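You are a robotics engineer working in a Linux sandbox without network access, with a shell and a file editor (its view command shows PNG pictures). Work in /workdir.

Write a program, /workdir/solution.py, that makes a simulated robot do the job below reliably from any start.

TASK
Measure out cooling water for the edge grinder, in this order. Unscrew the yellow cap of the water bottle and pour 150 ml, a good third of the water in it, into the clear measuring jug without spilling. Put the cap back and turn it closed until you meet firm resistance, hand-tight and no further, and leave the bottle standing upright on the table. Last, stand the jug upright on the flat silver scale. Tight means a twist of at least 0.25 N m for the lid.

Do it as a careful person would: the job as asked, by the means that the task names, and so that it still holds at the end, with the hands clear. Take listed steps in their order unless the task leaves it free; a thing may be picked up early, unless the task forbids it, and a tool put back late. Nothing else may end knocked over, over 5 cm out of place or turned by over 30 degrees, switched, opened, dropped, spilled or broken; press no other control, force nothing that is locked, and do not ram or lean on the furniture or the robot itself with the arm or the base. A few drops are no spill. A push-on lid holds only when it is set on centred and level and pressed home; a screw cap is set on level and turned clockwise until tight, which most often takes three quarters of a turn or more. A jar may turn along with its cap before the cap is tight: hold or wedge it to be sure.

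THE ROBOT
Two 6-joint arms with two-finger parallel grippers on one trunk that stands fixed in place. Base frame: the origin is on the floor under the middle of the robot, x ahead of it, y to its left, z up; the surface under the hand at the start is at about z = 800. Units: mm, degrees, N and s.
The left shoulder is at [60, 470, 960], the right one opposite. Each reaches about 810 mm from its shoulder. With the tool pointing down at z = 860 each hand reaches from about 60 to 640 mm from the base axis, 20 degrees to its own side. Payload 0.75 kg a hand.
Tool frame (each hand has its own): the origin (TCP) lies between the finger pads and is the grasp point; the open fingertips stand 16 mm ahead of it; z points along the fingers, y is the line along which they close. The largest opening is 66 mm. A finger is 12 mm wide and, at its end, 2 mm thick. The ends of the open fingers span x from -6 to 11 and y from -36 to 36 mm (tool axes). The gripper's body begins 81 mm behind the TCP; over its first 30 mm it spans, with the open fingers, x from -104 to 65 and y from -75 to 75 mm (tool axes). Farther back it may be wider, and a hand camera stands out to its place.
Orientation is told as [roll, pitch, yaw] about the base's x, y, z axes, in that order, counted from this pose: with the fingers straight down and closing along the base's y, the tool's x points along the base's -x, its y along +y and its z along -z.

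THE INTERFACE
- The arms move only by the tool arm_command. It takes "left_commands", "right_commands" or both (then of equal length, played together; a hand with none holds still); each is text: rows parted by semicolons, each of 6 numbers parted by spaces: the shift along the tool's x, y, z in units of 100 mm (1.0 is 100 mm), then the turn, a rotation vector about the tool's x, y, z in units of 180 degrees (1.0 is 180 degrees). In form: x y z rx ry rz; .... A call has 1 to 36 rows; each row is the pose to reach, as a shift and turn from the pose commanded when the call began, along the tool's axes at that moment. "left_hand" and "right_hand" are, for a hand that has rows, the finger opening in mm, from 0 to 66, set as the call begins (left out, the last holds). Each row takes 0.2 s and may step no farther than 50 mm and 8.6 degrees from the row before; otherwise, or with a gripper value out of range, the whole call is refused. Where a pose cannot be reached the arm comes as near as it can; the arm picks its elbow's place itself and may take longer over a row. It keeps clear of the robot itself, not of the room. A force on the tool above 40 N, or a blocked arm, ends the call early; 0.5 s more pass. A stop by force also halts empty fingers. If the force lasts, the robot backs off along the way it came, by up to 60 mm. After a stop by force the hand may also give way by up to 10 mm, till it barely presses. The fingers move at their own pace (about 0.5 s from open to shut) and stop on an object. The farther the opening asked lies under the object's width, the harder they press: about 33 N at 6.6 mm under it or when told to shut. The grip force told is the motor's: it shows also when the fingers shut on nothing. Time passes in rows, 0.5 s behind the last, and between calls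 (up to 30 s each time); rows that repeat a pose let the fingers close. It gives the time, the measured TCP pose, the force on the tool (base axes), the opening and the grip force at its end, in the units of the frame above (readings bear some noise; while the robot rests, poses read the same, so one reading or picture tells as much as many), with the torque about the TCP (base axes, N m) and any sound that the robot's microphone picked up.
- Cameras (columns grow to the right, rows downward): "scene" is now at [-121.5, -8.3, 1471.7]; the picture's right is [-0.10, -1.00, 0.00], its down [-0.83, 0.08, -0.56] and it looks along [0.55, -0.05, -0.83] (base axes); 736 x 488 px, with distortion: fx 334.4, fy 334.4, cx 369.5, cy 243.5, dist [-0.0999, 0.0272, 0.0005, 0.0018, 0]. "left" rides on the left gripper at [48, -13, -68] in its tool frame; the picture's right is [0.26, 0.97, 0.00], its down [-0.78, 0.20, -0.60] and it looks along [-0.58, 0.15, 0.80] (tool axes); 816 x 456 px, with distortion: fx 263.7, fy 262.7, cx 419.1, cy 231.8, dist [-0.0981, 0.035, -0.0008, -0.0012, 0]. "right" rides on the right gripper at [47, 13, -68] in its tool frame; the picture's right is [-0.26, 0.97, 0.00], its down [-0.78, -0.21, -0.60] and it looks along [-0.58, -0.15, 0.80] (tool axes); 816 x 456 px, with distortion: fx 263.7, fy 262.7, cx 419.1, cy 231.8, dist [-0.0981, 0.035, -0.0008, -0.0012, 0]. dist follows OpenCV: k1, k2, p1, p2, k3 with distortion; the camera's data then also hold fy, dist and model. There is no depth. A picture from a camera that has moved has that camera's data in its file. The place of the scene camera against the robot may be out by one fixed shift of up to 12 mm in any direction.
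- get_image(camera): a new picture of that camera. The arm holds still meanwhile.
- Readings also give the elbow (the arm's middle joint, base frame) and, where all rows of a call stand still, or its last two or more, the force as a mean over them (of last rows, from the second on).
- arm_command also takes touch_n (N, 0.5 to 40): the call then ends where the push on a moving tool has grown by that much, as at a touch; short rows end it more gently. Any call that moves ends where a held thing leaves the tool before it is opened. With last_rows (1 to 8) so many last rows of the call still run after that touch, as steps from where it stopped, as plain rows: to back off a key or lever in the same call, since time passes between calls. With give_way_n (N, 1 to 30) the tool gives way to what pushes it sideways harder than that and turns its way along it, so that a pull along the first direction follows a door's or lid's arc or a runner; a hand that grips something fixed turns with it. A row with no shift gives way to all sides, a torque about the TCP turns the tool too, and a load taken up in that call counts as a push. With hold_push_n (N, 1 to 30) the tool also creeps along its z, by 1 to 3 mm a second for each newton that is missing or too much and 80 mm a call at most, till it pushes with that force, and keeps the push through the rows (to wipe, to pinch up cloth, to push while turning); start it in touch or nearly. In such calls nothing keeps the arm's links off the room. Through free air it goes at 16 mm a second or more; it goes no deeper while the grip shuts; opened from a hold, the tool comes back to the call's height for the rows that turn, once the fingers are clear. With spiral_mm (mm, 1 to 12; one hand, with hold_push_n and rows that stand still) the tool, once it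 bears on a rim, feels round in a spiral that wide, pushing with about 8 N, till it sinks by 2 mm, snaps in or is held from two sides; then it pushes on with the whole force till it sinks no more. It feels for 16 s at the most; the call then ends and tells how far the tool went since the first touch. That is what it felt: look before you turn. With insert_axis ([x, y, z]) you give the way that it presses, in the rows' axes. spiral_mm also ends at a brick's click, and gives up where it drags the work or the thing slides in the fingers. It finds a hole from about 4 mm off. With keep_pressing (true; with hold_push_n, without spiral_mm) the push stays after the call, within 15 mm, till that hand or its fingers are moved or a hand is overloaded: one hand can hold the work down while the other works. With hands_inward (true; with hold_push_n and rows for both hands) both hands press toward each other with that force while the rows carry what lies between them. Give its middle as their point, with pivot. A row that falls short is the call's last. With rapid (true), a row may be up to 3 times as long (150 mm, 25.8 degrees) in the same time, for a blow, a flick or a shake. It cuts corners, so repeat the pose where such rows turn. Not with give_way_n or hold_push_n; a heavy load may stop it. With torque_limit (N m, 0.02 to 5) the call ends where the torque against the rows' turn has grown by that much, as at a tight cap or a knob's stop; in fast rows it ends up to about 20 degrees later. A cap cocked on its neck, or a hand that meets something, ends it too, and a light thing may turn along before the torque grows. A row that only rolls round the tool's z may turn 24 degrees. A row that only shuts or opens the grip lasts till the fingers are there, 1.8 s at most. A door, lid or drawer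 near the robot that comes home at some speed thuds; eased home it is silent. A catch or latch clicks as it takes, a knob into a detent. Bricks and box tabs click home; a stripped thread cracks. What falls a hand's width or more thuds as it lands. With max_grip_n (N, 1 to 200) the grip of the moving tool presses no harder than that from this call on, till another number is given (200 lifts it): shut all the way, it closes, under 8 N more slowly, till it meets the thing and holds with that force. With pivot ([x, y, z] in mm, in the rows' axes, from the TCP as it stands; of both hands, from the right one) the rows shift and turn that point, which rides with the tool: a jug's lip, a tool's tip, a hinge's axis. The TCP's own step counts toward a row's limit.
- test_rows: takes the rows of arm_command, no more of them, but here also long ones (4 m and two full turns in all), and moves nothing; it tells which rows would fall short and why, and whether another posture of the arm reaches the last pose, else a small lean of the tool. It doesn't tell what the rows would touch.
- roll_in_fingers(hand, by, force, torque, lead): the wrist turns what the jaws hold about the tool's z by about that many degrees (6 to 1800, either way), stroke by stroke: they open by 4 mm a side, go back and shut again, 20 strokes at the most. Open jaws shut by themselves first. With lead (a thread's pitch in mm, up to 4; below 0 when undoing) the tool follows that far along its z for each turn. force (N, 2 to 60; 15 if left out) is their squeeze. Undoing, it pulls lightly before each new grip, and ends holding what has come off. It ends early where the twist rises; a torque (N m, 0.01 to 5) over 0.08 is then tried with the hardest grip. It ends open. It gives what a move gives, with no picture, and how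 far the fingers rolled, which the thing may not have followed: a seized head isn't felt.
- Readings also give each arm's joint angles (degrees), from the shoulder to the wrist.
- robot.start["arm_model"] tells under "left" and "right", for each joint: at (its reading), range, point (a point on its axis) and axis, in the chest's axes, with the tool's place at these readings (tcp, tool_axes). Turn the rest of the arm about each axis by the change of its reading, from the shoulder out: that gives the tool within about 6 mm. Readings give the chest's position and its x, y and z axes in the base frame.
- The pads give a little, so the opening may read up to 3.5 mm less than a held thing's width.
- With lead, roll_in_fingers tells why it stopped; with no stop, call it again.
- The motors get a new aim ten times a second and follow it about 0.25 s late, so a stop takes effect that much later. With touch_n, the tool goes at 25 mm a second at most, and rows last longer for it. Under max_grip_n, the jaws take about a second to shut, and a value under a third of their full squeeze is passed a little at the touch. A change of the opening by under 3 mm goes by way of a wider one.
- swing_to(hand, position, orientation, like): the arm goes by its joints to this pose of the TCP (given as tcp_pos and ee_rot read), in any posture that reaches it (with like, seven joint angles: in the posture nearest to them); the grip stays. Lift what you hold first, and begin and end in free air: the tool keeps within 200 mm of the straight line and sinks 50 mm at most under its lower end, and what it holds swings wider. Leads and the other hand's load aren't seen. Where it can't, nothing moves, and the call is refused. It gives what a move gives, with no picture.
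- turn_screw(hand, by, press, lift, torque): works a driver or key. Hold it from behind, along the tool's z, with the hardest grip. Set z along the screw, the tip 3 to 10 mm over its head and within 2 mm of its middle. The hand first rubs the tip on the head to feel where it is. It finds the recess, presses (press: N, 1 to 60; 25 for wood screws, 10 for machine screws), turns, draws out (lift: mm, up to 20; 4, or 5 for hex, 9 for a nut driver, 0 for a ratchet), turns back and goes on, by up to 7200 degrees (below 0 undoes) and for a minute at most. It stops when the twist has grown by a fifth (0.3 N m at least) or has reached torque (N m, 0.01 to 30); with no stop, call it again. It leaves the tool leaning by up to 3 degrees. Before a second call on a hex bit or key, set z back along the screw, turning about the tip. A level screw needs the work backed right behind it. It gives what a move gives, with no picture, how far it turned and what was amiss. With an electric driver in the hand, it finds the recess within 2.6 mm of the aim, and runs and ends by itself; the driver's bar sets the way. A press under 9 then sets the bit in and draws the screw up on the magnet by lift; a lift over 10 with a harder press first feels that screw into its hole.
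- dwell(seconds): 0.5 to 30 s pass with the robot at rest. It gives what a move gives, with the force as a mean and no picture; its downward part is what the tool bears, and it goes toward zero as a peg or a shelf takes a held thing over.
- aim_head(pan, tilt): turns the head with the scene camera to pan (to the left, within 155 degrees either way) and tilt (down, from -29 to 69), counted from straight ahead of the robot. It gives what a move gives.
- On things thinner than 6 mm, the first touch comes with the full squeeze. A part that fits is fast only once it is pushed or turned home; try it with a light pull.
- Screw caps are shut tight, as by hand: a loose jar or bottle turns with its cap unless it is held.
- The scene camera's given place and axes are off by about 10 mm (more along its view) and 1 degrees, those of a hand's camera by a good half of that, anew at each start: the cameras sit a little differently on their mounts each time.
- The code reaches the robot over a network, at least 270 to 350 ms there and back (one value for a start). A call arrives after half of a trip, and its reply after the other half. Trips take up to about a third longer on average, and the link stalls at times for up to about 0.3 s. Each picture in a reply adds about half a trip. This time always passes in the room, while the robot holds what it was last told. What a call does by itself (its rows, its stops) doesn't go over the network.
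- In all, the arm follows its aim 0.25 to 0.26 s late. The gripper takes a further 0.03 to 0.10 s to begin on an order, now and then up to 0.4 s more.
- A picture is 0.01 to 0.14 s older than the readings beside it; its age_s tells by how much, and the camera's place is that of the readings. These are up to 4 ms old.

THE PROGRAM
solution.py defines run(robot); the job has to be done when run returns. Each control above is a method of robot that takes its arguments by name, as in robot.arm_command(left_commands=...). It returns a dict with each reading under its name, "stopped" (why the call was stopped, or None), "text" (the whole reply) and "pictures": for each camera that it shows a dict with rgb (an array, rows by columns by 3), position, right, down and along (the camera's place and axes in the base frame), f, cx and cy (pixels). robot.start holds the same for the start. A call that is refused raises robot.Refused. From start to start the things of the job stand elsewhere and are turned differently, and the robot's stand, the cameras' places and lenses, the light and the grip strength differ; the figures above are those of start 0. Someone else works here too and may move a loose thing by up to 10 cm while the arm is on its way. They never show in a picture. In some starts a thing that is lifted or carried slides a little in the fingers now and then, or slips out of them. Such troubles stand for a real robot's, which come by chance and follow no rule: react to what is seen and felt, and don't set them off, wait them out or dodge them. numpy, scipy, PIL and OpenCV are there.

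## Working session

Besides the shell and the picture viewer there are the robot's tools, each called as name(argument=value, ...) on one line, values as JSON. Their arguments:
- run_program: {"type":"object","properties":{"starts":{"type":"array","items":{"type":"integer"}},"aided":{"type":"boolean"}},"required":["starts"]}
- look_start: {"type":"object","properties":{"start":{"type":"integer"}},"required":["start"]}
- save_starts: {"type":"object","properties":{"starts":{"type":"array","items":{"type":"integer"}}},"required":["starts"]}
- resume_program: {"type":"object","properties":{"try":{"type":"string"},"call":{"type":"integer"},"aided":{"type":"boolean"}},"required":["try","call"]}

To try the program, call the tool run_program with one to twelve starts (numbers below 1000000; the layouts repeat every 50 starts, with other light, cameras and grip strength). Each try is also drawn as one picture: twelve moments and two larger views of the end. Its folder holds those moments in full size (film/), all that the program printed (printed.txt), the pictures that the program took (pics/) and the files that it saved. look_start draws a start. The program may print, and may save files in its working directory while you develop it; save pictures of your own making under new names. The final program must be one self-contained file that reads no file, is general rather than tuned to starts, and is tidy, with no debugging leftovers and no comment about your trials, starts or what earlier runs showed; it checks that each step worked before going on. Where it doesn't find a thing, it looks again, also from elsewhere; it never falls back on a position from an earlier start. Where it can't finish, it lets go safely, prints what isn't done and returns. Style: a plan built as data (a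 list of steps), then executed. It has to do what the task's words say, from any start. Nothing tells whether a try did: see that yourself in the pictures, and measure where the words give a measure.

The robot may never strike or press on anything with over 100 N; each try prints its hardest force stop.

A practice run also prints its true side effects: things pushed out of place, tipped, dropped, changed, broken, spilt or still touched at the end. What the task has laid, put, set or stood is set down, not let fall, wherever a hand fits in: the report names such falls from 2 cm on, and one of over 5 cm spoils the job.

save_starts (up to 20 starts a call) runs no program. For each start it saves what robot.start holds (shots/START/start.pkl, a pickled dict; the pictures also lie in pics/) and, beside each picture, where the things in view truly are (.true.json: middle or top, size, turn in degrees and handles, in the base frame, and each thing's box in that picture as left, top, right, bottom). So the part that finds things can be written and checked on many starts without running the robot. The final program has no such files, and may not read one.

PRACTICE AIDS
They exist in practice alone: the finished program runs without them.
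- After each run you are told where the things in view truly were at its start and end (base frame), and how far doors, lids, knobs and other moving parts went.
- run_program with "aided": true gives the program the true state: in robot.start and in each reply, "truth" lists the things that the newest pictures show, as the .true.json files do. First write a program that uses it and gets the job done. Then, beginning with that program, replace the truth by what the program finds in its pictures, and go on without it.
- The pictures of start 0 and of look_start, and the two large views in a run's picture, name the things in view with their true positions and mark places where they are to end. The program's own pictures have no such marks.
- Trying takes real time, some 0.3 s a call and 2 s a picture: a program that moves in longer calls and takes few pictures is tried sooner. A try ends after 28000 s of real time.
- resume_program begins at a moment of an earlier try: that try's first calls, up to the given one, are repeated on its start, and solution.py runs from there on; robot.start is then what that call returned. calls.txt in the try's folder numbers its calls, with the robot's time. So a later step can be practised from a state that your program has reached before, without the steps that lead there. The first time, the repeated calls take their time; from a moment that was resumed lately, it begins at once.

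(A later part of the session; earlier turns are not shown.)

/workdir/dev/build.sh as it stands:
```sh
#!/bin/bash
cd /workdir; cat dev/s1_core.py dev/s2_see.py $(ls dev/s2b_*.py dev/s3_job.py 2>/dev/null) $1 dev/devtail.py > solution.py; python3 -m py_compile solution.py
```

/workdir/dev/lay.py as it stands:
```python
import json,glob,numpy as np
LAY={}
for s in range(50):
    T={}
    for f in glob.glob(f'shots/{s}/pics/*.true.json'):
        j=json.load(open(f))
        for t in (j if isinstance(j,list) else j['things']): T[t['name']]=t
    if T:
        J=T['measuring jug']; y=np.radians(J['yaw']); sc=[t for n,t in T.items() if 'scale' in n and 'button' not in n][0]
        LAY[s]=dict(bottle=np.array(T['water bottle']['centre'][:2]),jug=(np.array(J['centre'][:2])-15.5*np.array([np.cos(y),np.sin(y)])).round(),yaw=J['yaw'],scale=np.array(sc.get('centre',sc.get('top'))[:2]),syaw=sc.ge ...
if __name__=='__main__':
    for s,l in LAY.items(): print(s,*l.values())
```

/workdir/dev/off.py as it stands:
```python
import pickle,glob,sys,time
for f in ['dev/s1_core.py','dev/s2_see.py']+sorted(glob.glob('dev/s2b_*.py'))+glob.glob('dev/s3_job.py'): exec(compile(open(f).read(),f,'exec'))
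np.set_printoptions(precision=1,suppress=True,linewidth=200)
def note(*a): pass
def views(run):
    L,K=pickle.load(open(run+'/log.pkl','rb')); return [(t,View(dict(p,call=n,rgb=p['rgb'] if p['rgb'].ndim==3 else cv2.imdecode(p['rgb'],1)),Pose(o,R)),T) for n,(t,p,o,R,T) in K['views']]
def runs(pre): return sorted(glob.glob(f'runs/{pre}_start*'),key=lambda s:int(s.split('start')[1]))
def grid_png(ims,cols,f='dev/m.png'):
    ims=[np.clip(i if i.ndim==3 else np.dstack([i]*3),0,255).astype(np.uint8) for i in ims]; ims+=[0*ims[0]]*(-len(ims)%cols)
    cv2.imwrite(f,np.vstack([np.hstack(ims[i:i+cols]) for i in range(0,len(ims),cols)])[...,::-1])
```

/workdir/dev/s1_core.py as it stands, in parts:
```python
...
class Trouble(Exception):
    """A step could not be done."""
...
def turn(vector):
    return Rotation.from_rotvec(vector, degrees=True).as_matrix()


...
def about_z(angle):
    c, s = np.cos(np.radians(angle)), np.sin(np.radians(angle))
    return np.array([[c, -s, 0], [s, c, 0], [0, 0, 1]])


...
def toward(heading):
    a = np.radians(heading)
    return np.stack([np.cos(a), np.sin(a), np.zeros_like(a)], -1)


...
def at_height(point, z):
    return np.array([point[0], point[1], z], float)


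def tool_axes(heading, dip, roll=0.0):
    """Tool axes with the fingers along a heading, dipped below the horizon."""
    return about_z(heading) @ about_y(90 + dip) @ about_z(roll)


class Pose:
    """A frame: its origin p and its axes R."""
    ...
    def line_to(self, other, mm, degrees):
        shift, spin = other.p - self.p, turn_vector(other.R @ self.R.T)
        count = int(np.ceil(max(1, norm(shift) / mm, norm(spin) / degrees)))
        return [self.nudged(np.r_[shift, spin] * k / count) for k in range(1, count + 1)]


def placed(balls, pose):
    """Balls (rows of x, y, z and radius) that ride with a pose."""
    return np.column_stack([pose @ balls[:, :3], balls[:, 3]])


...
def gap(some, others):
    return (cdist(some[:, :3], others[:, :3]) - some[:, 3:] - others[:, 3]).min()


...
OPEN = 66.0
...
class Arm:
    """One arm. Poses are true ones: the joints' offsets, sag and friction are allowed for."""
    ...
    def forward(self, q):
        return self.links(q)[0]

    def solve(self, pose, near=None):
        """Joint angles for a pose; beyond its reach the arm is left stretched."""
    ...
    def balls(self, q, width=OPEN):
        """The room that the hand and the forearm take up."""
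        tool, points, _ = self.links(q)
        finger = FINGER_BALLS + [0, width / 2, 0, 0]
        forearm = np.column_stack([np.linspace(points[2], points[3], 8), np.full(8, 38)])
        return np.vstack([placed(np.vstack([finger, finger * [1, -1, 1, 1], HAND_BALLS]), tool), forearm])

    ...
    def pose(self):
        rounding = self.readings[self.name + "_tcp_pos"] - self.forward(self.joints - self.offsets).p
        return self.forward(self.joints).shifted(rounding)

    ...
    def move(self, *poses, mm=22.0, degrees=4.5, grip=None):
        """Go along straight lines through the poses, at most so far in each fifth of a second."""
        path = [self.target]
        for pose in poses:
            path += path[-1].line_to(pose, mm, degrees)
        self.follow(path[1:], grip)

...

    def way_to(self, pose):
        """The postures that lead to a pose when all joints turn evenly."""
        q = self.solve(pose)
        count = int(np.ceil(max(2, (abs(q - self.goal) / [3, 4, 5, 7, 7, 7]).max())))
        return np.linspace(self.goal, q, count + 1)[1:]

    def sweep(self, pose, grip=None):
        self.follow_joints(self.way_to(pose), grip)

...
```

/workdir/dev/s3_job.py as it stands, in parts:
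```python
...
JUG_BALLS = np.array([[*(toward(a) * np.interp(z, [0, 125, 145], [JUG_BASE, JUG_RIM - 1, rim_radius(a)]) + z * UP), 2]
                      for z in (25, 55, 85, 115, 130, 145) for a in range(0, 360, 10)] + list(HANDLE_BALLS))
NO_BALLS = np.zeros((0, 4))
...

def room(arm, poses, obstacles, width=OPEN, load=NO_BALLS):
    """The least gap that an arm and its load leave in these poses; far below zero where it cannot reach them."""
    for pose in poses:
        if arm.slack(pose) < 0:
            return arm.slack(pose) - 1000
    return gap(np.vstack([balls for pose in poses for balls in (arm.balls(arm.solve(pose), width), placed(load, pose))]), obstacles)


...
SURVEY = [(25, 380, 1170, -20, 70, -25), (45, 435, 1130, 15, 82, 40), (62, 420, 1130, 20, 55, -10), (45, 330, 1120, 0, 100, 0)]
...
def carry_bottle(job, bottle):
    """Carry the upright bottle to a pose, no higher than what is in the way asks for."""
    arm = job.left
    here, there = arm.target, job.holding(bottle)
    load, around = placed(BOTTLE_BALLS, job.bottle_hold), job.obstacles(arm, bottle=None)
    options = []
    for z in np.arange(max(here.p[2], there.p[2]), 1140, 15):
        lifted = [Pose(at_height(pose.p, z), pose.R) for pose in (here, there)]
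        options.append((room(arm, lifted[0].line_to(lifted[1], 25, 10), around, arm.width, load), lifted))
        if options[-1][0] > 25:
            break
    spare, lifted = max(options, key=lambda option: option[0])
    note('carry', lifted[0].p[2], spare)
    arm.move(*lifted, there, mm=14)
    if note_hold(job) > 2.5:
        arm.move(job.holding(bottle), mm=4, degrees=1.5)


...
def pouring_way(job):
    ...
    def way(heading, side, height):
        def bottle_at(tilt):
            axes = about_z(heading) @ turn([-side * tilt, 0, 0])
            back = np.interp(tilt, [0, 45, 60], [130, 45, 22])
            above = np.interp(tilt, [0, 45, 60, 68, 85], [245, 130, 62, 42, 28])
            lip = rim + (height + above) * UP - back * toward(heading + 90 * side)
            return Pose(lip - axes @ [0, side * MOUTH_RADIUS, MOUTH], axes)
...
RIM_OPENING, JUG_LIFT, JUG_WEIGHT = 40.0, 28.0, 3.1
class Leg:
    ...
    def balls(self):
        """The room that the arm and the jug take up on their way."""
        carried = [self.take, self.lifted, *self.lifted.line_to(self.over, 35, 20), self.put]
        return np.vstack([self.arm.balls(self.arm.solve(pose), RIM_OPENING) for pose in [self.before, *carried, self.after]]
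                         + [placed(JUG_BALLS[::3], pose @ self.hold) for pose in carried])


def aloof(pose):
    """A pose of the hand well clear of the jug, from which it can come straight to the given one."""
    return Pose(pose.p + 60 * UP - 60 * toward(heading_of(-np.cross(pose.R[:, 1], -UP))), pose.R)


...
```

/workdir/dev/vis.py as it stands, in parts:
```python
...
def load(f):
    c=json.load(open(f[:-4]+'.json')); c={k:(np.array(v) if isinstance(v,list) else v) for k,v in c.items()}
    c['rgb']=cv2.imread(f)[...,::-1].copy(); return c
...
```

```bash
cd /workdir; python3 - <<'E'
s=open('dev/s1_core.py').read()
i=s.index("    def way_to("); j=s.index("    def sweep(")
s=s[:i]+'''    def way_to(self, pose, start=None, pace=1.0):
        """The postures that lead to a pose when all joints turn evenly."""
        first, last = self.solve(start) if start else self.goal, self.solve(pose)
        count = int(np.ceil(max(2, (abs(last - first) / [3, 4, 5, 7, 7, 7]).max() / pace)))
        return np.linspace(first, last, count + 1)[1:]

'''+s[j:]
open('dev/s1_core.py','w').write(s)
s=open('dev/s3_job.py').read()
s=s.replace('''        lifted = [Pose(at_height(pose.p, z), pose.R) for pose in (here, there)]
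        options.append((room(arm, lifted[0].line_to(lifted[1], 25, 10), around, arm.width, load), lifted))
''','''        start, end = (Pose(at_height(pose.p, z), pose.R) for pose in (here, there))
        way = [start] + [arm.forward(q) for q in arm.way_to(end, start, pace=0.45)]
        options.append((gap(taken_up(arm, way, arm.width, load), around), way))
''').replace('''    spare, lifted = max(options, key=lambda option: option[0])
    note('carry', lifted[0].p[2], spare)
    arm.move(*lifted, there, mm=14)
''','''    spare, way = max(options, key=lambda option: option[0])
    note('carry', way[0].p[2], spare)
    if spare < 0:
        raise Trouble("there is no room to carry the bottle")
    arm.move(*way, there, mm=18)
''').replace('''    return gap(np.vstack([balls for pose in poses for balls in (arm.balls(arm.solve(pose), width), placed(load, pose))]), obstacles)
''','''    return gap(taken_up(arm, poses, width, load), obstacles)
''').replace('''def room(arm''','''def taken_up(arm, poses, width=OPEN, load=NO_BALLS):
    return np.vstack([balls for pose in poses for balls in (arm.balls(arm.solve(pose), width), placed(load, pose))])


def room(arm''').replace("[130, 45, 22]","[155, 45, 22]").replace("[245, 130, 62, 42, 28]","[165, 130, 62, 42, 28]")
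s=s.replace('''        return np.vstack([self.arm.balls(self.arm.solve(pose), RIM_OPENING) for pose in [self.before, *carried, self.after]]
                         + [placed(JUG_BALLS[::3], pose @ self.hold) for pose in carried])
''','''        return np.vstack([taken_up(self.arm, [self.before, self.after], RIM_OPENING),
                          taken_up(self.arm, carried, RIM_OPENING, placed(JUG_BALLS[::2], self.hold))])
''')
open('dev/s3_job.py','w').write(s)
E
OMP_NUM_THREADS=1 python3 dev/t29.py 0 1 2 3 4 5 7 > dev/o.txt; grep -c . dev/o.txt; grep -c "', 42" dev/o.txt; grep -c ") ('" dev/o.txt;  grep -E "NOLEG|the |/-|/[0-9] |\(\(-1|side -?[1-9]" dev/o.txt; cat > dev/t30.py <<'E'
exec(open('dev/off.py').read())
a=Arm(None,pickle.load(open('shots/0/start.pkl','rb')),'right')
for heading, reach, z, lean, dip, roll in SURVEY:
    axes = about_z(heading) @ turn([-lean, 0, 0]) @ tool_axes(0, dip, roll); print(a.solve(Pose(at_height(a.shoulder + toward(heading) * reach, z), axes)))
p=Pose([0,0,0],tool_axes(30,50)); print(aloof(p).p)
E
python3 dev/t30.py
```

```text
140
36
12
18 0 side 0/33 [ 270. -140.  900.] ((1, -30, 12), 16) there is no room to carry the bottle carry 1075/34 1054/36 1054/36 1135/-25 ('right', 60, -1, -24, 0, 0) 1s
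1 1 side 0/230 [ 270. -140.  900.] ((1, 0, 12), 16) moved 0/230 carry 1000/177 1009/72 1009/72 1000/177 NOLEG 2s
4 1 side 0/65 [ 270. -140.  900.] ((1, 0, 12), 16) moved 98/161 carry 1000/80 1009/72 1009/72 1000/173 NOLEG 2s
7 1 side 0/53 [ 270. -140.  900.] ((-1, 0, 12), 16) moved 0/53 carry 1090/39 1084/30 1084/30 1090/39 ('right', 75, -1, -24, 0, 0) 1s
8 1 side 0/132 [ 270. -140.  900.] ((1, 0, 12), 16) moved 0/132 carry 1000/119 1009/72 1009/72 1000/119 NOLEG 2s
10 1 side 0/206 [ 270. -140.  900.] ((1, 0, 12), 16) moved 0/206 carry 1000/190 1009/72 1009/72 1000/190 NOLEG 2s
14 2 side 10/20 [ 270. -140.  900.] ((1, 0, 12), 15) moved 0/20 carry 1090/35 1009/66 1009/66 1090/35 ('right', 60, -1, -24, 0, 0) 1s
16 2 side -20/20 [ 270. -140.  900.] ((1, 0, 12), 14) moved 99/30 carry 1090/39 1009/65 1009/65 1090/33 ('right', 60, -1, -12, 0, 0) 1s
11 3 side 0/161 [ 270. -140.  900.] ((1, -15, 12), 14) moved 0/161 carry 1000/174 1009/67 1009/67 1000/174 NOLEG 2s
14 3 side -40/22 [ 270. -140.  900.] ((1, 0, 12), 16) moved 101/78 carry 1075/31 1009/72 1009/72 1075/27 ('left', 42, 1, -12, 0, 20) 1s
18 3 side 0/75 [ 270. -140.  900.] ((1, 15, 12), 16) there is no room to carry the bottle carry 1060/28 1009/72 1009/72 1135/-22 ('left', 42, 1, 24, 0, 20) 1s
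13 4 side 0/69 [ 270. -140.  900.] ((-1, 0, 12), 16) moved 95/28 carry 1045/27 1099/40 1099/40 1075/25 ('left', 50, 1, 24, 0, 176) ('right', 75, -1, -48, 0, 0) 1s
18 4 side -70/128 there is no room to carry the bottle carry 1135/-20 ('right', 60, 1, 12, 0, 0) 0s
1 5 side 0/230 [ 270. -140.  900.] ((1, 0, 12), 16) moved 0/230 carry 1000/197 1009/72 1009/72 1000/197 NOLEG 2s
9 5 side -40/14 [ 270. -140.  900.] ((1, 0, 12), 13) moved 99/73 carry 1045/26 1009/65 1009/65 1075/27 ('right', 60, 1, 12, 0, 0) 1s
11 5 side 0/181 [ 270. -140.  900.] ((1, 0, 12), 16) moved 0/181 carry 1000/192 1009/72 1009/72 1000/192 NOLEG 2s
1 7 side 0/230 [ 270. -140.  900.] ((1, 0, 12), 16) moved 0/230 carry 1000/209 1009/72 1009/72 1000/209 NOLEG 2s
4 7 side 20/23 [ 270. -140.  900.] ((1, 0, 12), 14) moved 130/57 carry 1000/52 1009/68 1009/68 1000/76 ('left', 42, 1, -24, 0, 20) 1s
13 7 side 0/149 [ 270. -140.  900.] ((1, 0, 12), 16) moved 0/149 carry 1000/123 1009/72 1009/72 1000/123 NOLEG 2s
16 7 side -40/23 [ 270. -140.  900.] ((1, 0, 12), 16) moved 89/32 carry 1045/30 1009/58 1009/58 1060/39 ('right', 75, 1, 36, 0, 0) 1s
[ 13.4  -5.7  79.8  22.6  88.9 -30.1]
[ 52.2  12.1  62.3 -16.   98.8  42.7]
[ 72.4  -9.2  95.7 -25.4  62.2  -0.3]
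[ 45.    2.1  76.5   0.  111.4   0. ]
[-52. -30.  60.]
```

```bash
cd /workdir && ls && ls dev && wc -l dev/s*.py dev/devtail.py dev/build.sh
```

```text
__pycache__
dev
pics
runs
shots
solution.py
start0
X.pkl
ba_006_start12.pkl
ba_006_start19.pkl
ba_006_start4.pkl
build.sh
c1.png
c2.png
cal010.pkl
chroma.py
crop.png
crop.py
devtail.py
k0.py
lay.py
lib0.py
m.png
m0.png
m1.png
mkstate0.py
mont.py
o.txt
off.py
old_s3_v1.txt
reg.py
resume.py
s1_core.py
s2_see.py
s2b_find.py
s3_job.py
st0.py
summ.py
t1.py
t10.py
t11.py
t12.py
t13.py
t14.py
t15.py
t16.py
t17.py
t18.py
t19.py
t2.py
t20.py
t21.py
t22.py
t23.py
t24.py
t25.py
t25h.py
t26.py
t27.py
t28.py
t29.py
t3.py
t30.py
t4.py
t5.py
t6.py
t7.py
t8.py
t9.py
truecam.py
v011.pkl
vis.py
x0.py
x1.py
x2.py
x3.py
x4.py
x5.py
x6.py
x6b.py
x7.py
x8.py
  360 dev/s1_core.py
  312 dev/s2_see.py
   94 dev/s2b_find.py
  747 dev/s3_job.py
    2 dev/st0.py
   10 dev/summ.py
   56 dev/devtail.py
    2 dev/build.sh
 1583 total
```

```bash
cd /workdir && cat dev/s1_core.py
```

```text
"""Measure out 150 ml of water into the jug, close the bottle, and stand the jug on the scale.

The left hand holds the bottle from the side and the right hand works its cap from above.
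Lengths are in mm and angles in degrees, in the robot's base frame.
"""
from itertools import islice, product

import cv2
import numpy as np
from scipy.ndimage import map_coordinates
from scipy.optimize import brentq, least_squares
from scipy.spatial.distance import cdist
from scipy.spatial.transform import Rotation

TABLE = 800.0
WANTED_ML = 150.0

MOUTH_RADIUS, MOUTH = 11.0, 213.0
RING = np.array([[15.7, 196.0], [16.2, 200.3]])  # profiles: radius, height above the bottle's base
CAP = np.array([[16.0, 203.5], [15.4, 212.0], [13.85, 215.3]])
RING_AND_CAP = np.vstack([RING, CAP])
CAP_EDGE = np.array([0.0, 0.0, 203.0])
LABEL_RADIUS, LABEL_FOOT, LABEL_TOP = 32.0, 64.5, 117.0
THREAD_PITCH, THREAD_TURN = 3.0, 270.0

JUG_HEIGHT = 145.3
JUG_RIM, JUG_BASE, JUG_SPOUT, JUG_HANDLE = 58.7, 50.0, 70.7, 101.0

SCALE_LENGTH, SCALE_WIDTH, SCALE_HEIGHT = 220.0, 170.0, 18.0
PAN = np.array([18.0, 0.0, 0.0])

UP = np.array([0.0, 0.0, 1.0])


class Trouble(Exception):
    """A step could not be done."""


# ---------------------------------------------------------------- geometry

def norm(v):
    return np.linalg.norm(v, axis=-1)


def unit(v):
    v = np.asarray(v, float)
    return v / np.maximum(norm(v), 1e-9)[..., None]


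def turn(vector):
    return Rotation.from_rotvec(vector, degrees=True).as_matrix()


def turn_vector(matrix):
    return Rotation.from_matrix(matrix).as_rotvec(degrees=True)


def about_y(angle):
    c, s = np.cos(np.radians(angle)), np.sin(np.radians(angle))
    return np.array([[c, 0, s], [0, 1, 0], [-s, 0, c]])


def about_z(angle):
    c, s = np.cos(np.radians(angle)), np.sin(np.radians(angle))
    return np.array([[c, -s, 0], [s, c, 0], [0, 0, 1]])


def angle_between(a, b):
    return np.degrees(np.arctan2(norm(np.cross(a, b)), np.dot(a, b)))


def turn_onto(a, b):
    """The least turn that brings direction a onto direction b."""
    return turn(unit(np.cross(a, b)) * angle_between(a, b))


def heading_of(v):
    return np.degrees(np.arctan2(v[1], v[0]))


def toward(heading):
    a = np.radians(heading)
    return np.stack([np.cos(a), np.sin(a), np.zeros_like(a)], -1)


def wrapped(angle):
    return (angle + 180) % 360 - 180


def at_height(point, z):
    return np.array([point[0], point[1], z], float)


def tool_axes(heading, dip, roll=0.0):
    """Tool axes with the fingers along a heading, dipped below the horizon."""
    return about_z(heading) @ about_y(90 + dip) @ about_z(roll)


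class Pose:
    """A frame: its origin p and its axes R."""

    def __init__(self, p, R=np.eye(3)):
        self.p, self.R = np.array(p, float), R

    def __matmul__(self, other):
        if isinstance(other, Pose):
            return Pose(self @ other.p, self.R @ other.R)
        return self.p + np.asarray(other, float) @ self.R.T

    def inverse(self):
        return Pose(-self.p @ self.R, self.R.T)

    def shifted(self, shift):
        return Pose(self.p + shift, self.R)

    def turned(self, matrix, pivot=None):
        pivot = self.p if pivot is None else pivot
        return Pose(pivot + matrix @ (self.p - pivot), matrix @ self.R)

    def nudged(self, x, pivot=None):
        return self.turned(turn(x[3:]), pivot).shifted(x[:3])

    def line_to(self, other, mm, degrees):
        shift, spin = other.p - self.p, turn_vector(other.R @ self.R.T)
        count = int(np.ceil(max(1, norm(shift) / mm, norm(spin) / degrees)))
        return [self.nudged(np.r_[shift, spin] * k / count) for k in range(1, count + 1)]


def placed(balls, pose):
    """Balls (rows of x, y, z and radius) that ride with a pose."""
    return np.column_stack([pose @ balls[:, :3], balls[:, 3]])


def thinned(points, spacing):
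    kept = [points[0]]
    for point in points:
        if norm(kept - point).min() > spacing:
            kept.append(point)
    return np.array(kept)


def gap(some, others):
    return (cdist(some[:, :3], others[:, :3]) - some[:, 3:] - others[:, 3]).min()


# ---------------------------------------------------------------- the arms

UPPER_ARM = np.array([59.55, 0.0, 300.0])
FOREARM, HAND = 300.0, 199.7
JOINT_LOW = np.array([-175.0, -104, 2, -175, -105, -175])
JOINT_HIGH = np.array([175.0, 70, 178, 175, 126, 175])
READ_ZERO = np.diag([-1.0, 1.0, -1.0])
OPEN = 66.0
FINGER_BALLS = np.array([[4.0, 3, 10, 7], [2, 8, -8, 13], [0, 13, -30, 19], [0, 15, -58, 22]])
HAND_BALLS = np.array([[0.0, y, -98, 23] for y in range(-56, 57, 28)]
                      + [[50, 0, -82, 26], [-45, 0, -105, 25], [-86, -18, -114, 31], [-86, 18, -114, 31],
                         [0, 0, -140, 36], [0, 0, -180, 36]])


class Arm:
    """One arm. Poses are true ones: the joints' offsets, sag and friction are allowed for."""

    def __init__(self, robot, readings, name):
        self.robot, self.readings, self.name = robot, readings, name
        self.side = 1 if name == "right" else -1
        self.shoulder = np.array([60.0, -470.0 * self.side, 960.0])
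        camera_axes = np.array([[-0.256 * self.side, -0.7757, -0.5769],
                                [0.9667, -0.2054 * self.side, -0.1528 * self.side],
                                [0.0, -0.5968, 0.8024]])
        self.mount = Pose([47.7, 12.5 * self.side, -67.5], turn(turn_vector(camera_axes)))
        self.offsets = np.zeros(6)
        self.load = 0.0
        self.goal, self.aim = self.joints, self.pose

    def links(self, q):
        """The tool's pose, and a point on each joint's axis with that axis."""
        waist = about_z(self.side * q[0])
        elbow = self.shoulder + waist @ about_y(q[1]) @ UPPER_ARM
        forearm = waist @ about_y(q[1] + q[2]) @ about_z(self.side * q[3])
        wrist = elbow + forearm[:, 2] * FOREARM
        R = forearm @ about_y(q[4]) @ about_z(self.side * q[5])
        points = [self.shoulder, self.shoulder, elbow, wrist, wrist, wrist]
        axes = [self.side * UP, waist[:, 1], waist[:, 1], self.side * forearm[:, 2], forearm[:, 1], self.side * R[:, 2]]
        return Pose(wrist + R[:, 2] * HAND, R), np.array(points), np.array(axes)

    def forward(self, q):
        return self.links(q)[0]

    def solve(self, pose, near=None):
        """Joint angles for a pose; beyond its reach the arm is left stretched."""
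        wrist = pose.p - pose.R[:, 2] * HAND - self.shoulder
        upper = norm(UPPER_ARM)
        span = np.clip(norm(wrist), 20, upper + FOREARM - 1e-6)
        crook = np.degrees(np.arctan2(UPPER_ARM[0], UPPER_ARM[2]))
        raised = np.degrees(np.arccos((upper ** 2 + span ** 2 - FOREARM ** 2) / (2 * upper * span)))
        bent = np.degrees(np.arccos((upper ** 2 + FOREARM ** 2 - span ** 2) / (2 * upper * FOREARM)))
        waist = heading_of(wrist)
        shoulder, elbow = angle_between(UP, wrist) - raised - crook, 180 - bent + crook
        M = (about_z(waist) @ about_y(shoulder + elbow)).T @ pose.R
        postures = [np.array([self.side * waist, shoulder, elbow, self.side * heading_of(flip * M[:, 2]),
                              flip * angle_between(UP, M[:, 2]), self.side * heading_of([-flip * M[2, 0], flip * M[2, 1]])])
                    for flip in (1, -1)]
        return min(postures, key=lambda q: abs(q[3]) if near is None else abs(q - near).sum())

    def slack(self, pose):
        """Degrees to spare before a joint's end, a stretched elbow or a straight wrist."""
        q = self.solve(pose)
        return min((q - JOINT_LOW).min() - 6, (JOINT_HIGH - q).min() - 6, q[2] - 43, 78 - abs(q[3]), abs(q[4]) - 12)

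    def balls(self, q, width=OPEN):
        """The room that the hand and the forearm take up."""
        tool, points, _ = self.links(q)
        finger = FINGER_BALLS + [0, width / 2, 0, 0]
        forearm = np.column_stack([np.linspace(points[2], points[3], 8), np.full(8, 38)])
        return np.vstack([placed(np.vstack([finger, finger * [1, -1, 1, 1], HAND_BALLS]), tool), forearm])

    def facing(self, target, eye):
        """The pose in which the camera is at eye and sees the target past the fingers."""
        axes = tool_axes(heading_of(target - eye), angle_between(target - eye, UP) - 82)
        return Pose(eye - axes @ self.mount.p, axes)

    def call(self, control, **arguments):
        reply = getattr(self.robot, control)(**arguments)
        self.readings.update(reply)
        return reply

    @property
    def width(self):
        return self.readings[self.name + "_gripper_width"]

    @property
    def force(self):
        return np.array(self.readings[self.name + "_contact_force"])

    @property
    def moment(self):
        return np.array(self.readings[self.name + "_moment"])

    @property
    def joints(self):
        return np.delete(self.readings[self.name + "_joint angles"], 2) + self.offsets

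    @property
    def pose(self):
        rounding = self.readings[self.name + "_tcp_pos"] - self.forward(self.joints - self.offsets).p
        return self.forward(self.joints).shifted(rounding)

    @property
    def target(self):
        return self.forward(self.goal)

    @property
    def roll(self):
        return self.goal[5] - self.offsets[5]

    def softness(self, q):
        """By how much each joint sags, and by how much friction holds it back."""
        tool, points, axes = self.links(q)
        upper, fore, hand = np.cross(np.diff([*points[1:4], tool.p], axis=0), -UP) @ axes[1] / 1000
        levers = (np.cross(tool.p - points, -UP) * axes).sum(1) / 1000
        shoulder, elbow = upper + fore + 0.2 * hand, fore + hand
        carried = self.load * levers * np.array([0, 0.22, 0.13, 1.3, 0.5, 0])
        sag = np.array([0, 3.28 * shoulder - 0.125, 0.255 + 0.2 * elbow, 3.4 * levers[3], 0.115 + 0.96 * levers[4], 0])
        friction = np.array([0.13, 0.375 + 1.68 * shoulder, 0.285 + 0.5 * elbow, 0.15, 0.2 + 0.32 * levers[4], 0.2])
        return sag + carried, friction + 0.5 * abs(carried)

    def aim_for(self, q, way=0.0):
        """The pose to command so that joints moving in these ways (-1, 0, 1) come to q."""
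        sag, friction = self.softness(q)
        return self.forward(q - self.offsets - sag + way * friction)

    def send(self, aims, grip=None):
        """Command these poses in turn."""
        rows = []
        for aim in aims:
            rows += (rows[-1] if rows else self.aim).line_to(aim, 48, 8.3)
        opening = {} if grip is None else {self.name + "_hand": float(grip)}
        for first in range(0, len(rows), 36):
            part = rows[first:first + 36]
            steps = [self.aim.inverse() @ row for row in part]
            text = "; ".join(" ".join(f"{v:.5f}" for v in np.r_[s.p / 100, turn_vector(s.R) / 180]) for s in steps)
            reply = self.call("arm_command", **{self.name + "_commands": text}, **opening)
            self.aim = part[-1]
            if reply["stopped"] or "out of reach" in reply["text"]:
                raise Trouble(f"the {self.name} arm was stopped ({reply['stopped'] or 'out of reach'})")

    def follow_joints(self, postures, grip=None):
        aims = []
        for before, q in zip([self.goal, *postures], postures):
            aims.append(self.aim_for(q, np.clip((q - before) / 0.04, -1, 1)))
        self.goal = postures[-1]
        self.send(aims + [aims[-1]] * 2 + [self.aim_for(self.goal)], grip)

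    def follow(self, poses, grip=None):
        postures = [self.goal]
        for pose in poses:
            postures.append(self.solve(pose, postures[-1]))
        if any(abs(q[3]) > 110 or q[2] < 25 for q in postures[1:]):
            raise Trouble(f"the {self.name} arm cannot reach that far")
        self.follow_joints(postures[1:], grip)

    def move(self, *poses, mm=22.0, degrees=4.5, grip=None):
        """Go along straight lines through the poses, at most so far in each fifth of a second."""
        path = [self.target]
        for pose in poses:
            path += path[-1].line_to(pose, mm, degrees)
        self.follow(path[1:], grip)

    def draw_back(self, distance, mm=8.0):
        self.move(self.target @ Pose([0, 0, -distance]), mm=mm)

    def way_to(self, pose, start=None, pace=1.0):
        """The postures that lead to a pose when all joints turn evenly."""
        first, last = self.solve(start) if start else self.goal, self.solve(pose)
        count = int(np.ceil(max(2, (abs(last - first) / [3, 4, 5, 7, 7, 7]).max() / pace)))
        return np.linspace(first, last, count + 1)[1:]

    def sweep(self, pose, grip=None):
        self.follow_joints(self.way_to(pose), grip)

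    def screw(self, angle, pitch=0.0, degrees=8.0):
        """Roll about the tool's axis, and advance along it as a thread would."""
        angles = np.linspace(0, angle, int(abs(angle) / degrees) + 2)[1:]
        self.follow([self.target @ Pose([0, 0, pitch * a / 360], about_z(a)) for a in angles])

    def settle(self, pose, mm=0.8, degrees=0.4, tries=4):
        """Creep up to a pose until the readings show that the tool is there."""
        self.goal = self.solve(pose, self.goal)
        extra = way = np.zeros(6)
        for _ in range(tries):
            now = self.pose
            if norm(now.p - pose.p) < mm and norm(turn_vector(now.R @ pose.R.T)) < degrees:
                return
            error = self.goal - self.solve(now, self.goal)
            before, way = way, np.sign(error) * (abs(error) > [0.04, 0.06, 0.06, 0.12, 0.12, 0.1])
            extra = np.where(way * before > 0, extra + np.clip(error, -0.6, 0.6), 0)
            self.send([self.aim_for(self.goal + extra, 0.85 * way)] * 3 + [self.aim_for(self.goal)])

    def swing(self, pose):
        """Go to a pose by the robot's own means, and so know anew what is commanded."""
        q = self.solve(pose)
        aim = self.aim_for(q)
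        angles = Rotation.from_matrix(aim.R @ READ_ZERO).as_euler("xyz", degrees=True)
        reply = self.call("swing_to", hand=self.name, position=aim.p.tolist(), orientation=angles.tolist(),
                          like=np.insert(q, 2, 0).tolist())
        self.goal, self.aim = q, aim
        if reply["stopped"]:
            raise Trouble(f"the {self.name} arm was stopped ({reply['stopped']})")

    def grip(self, width):
        self.send([self.aim] * 4, width)

    def wait(self, seconds):
        self.call("dwell", seconds=seconds)

    def look(self):
        picture = self.robot.get_image(camera=self.name)["pictures"][self.name]
        return View(picture, self.pose @ self.mount)
```

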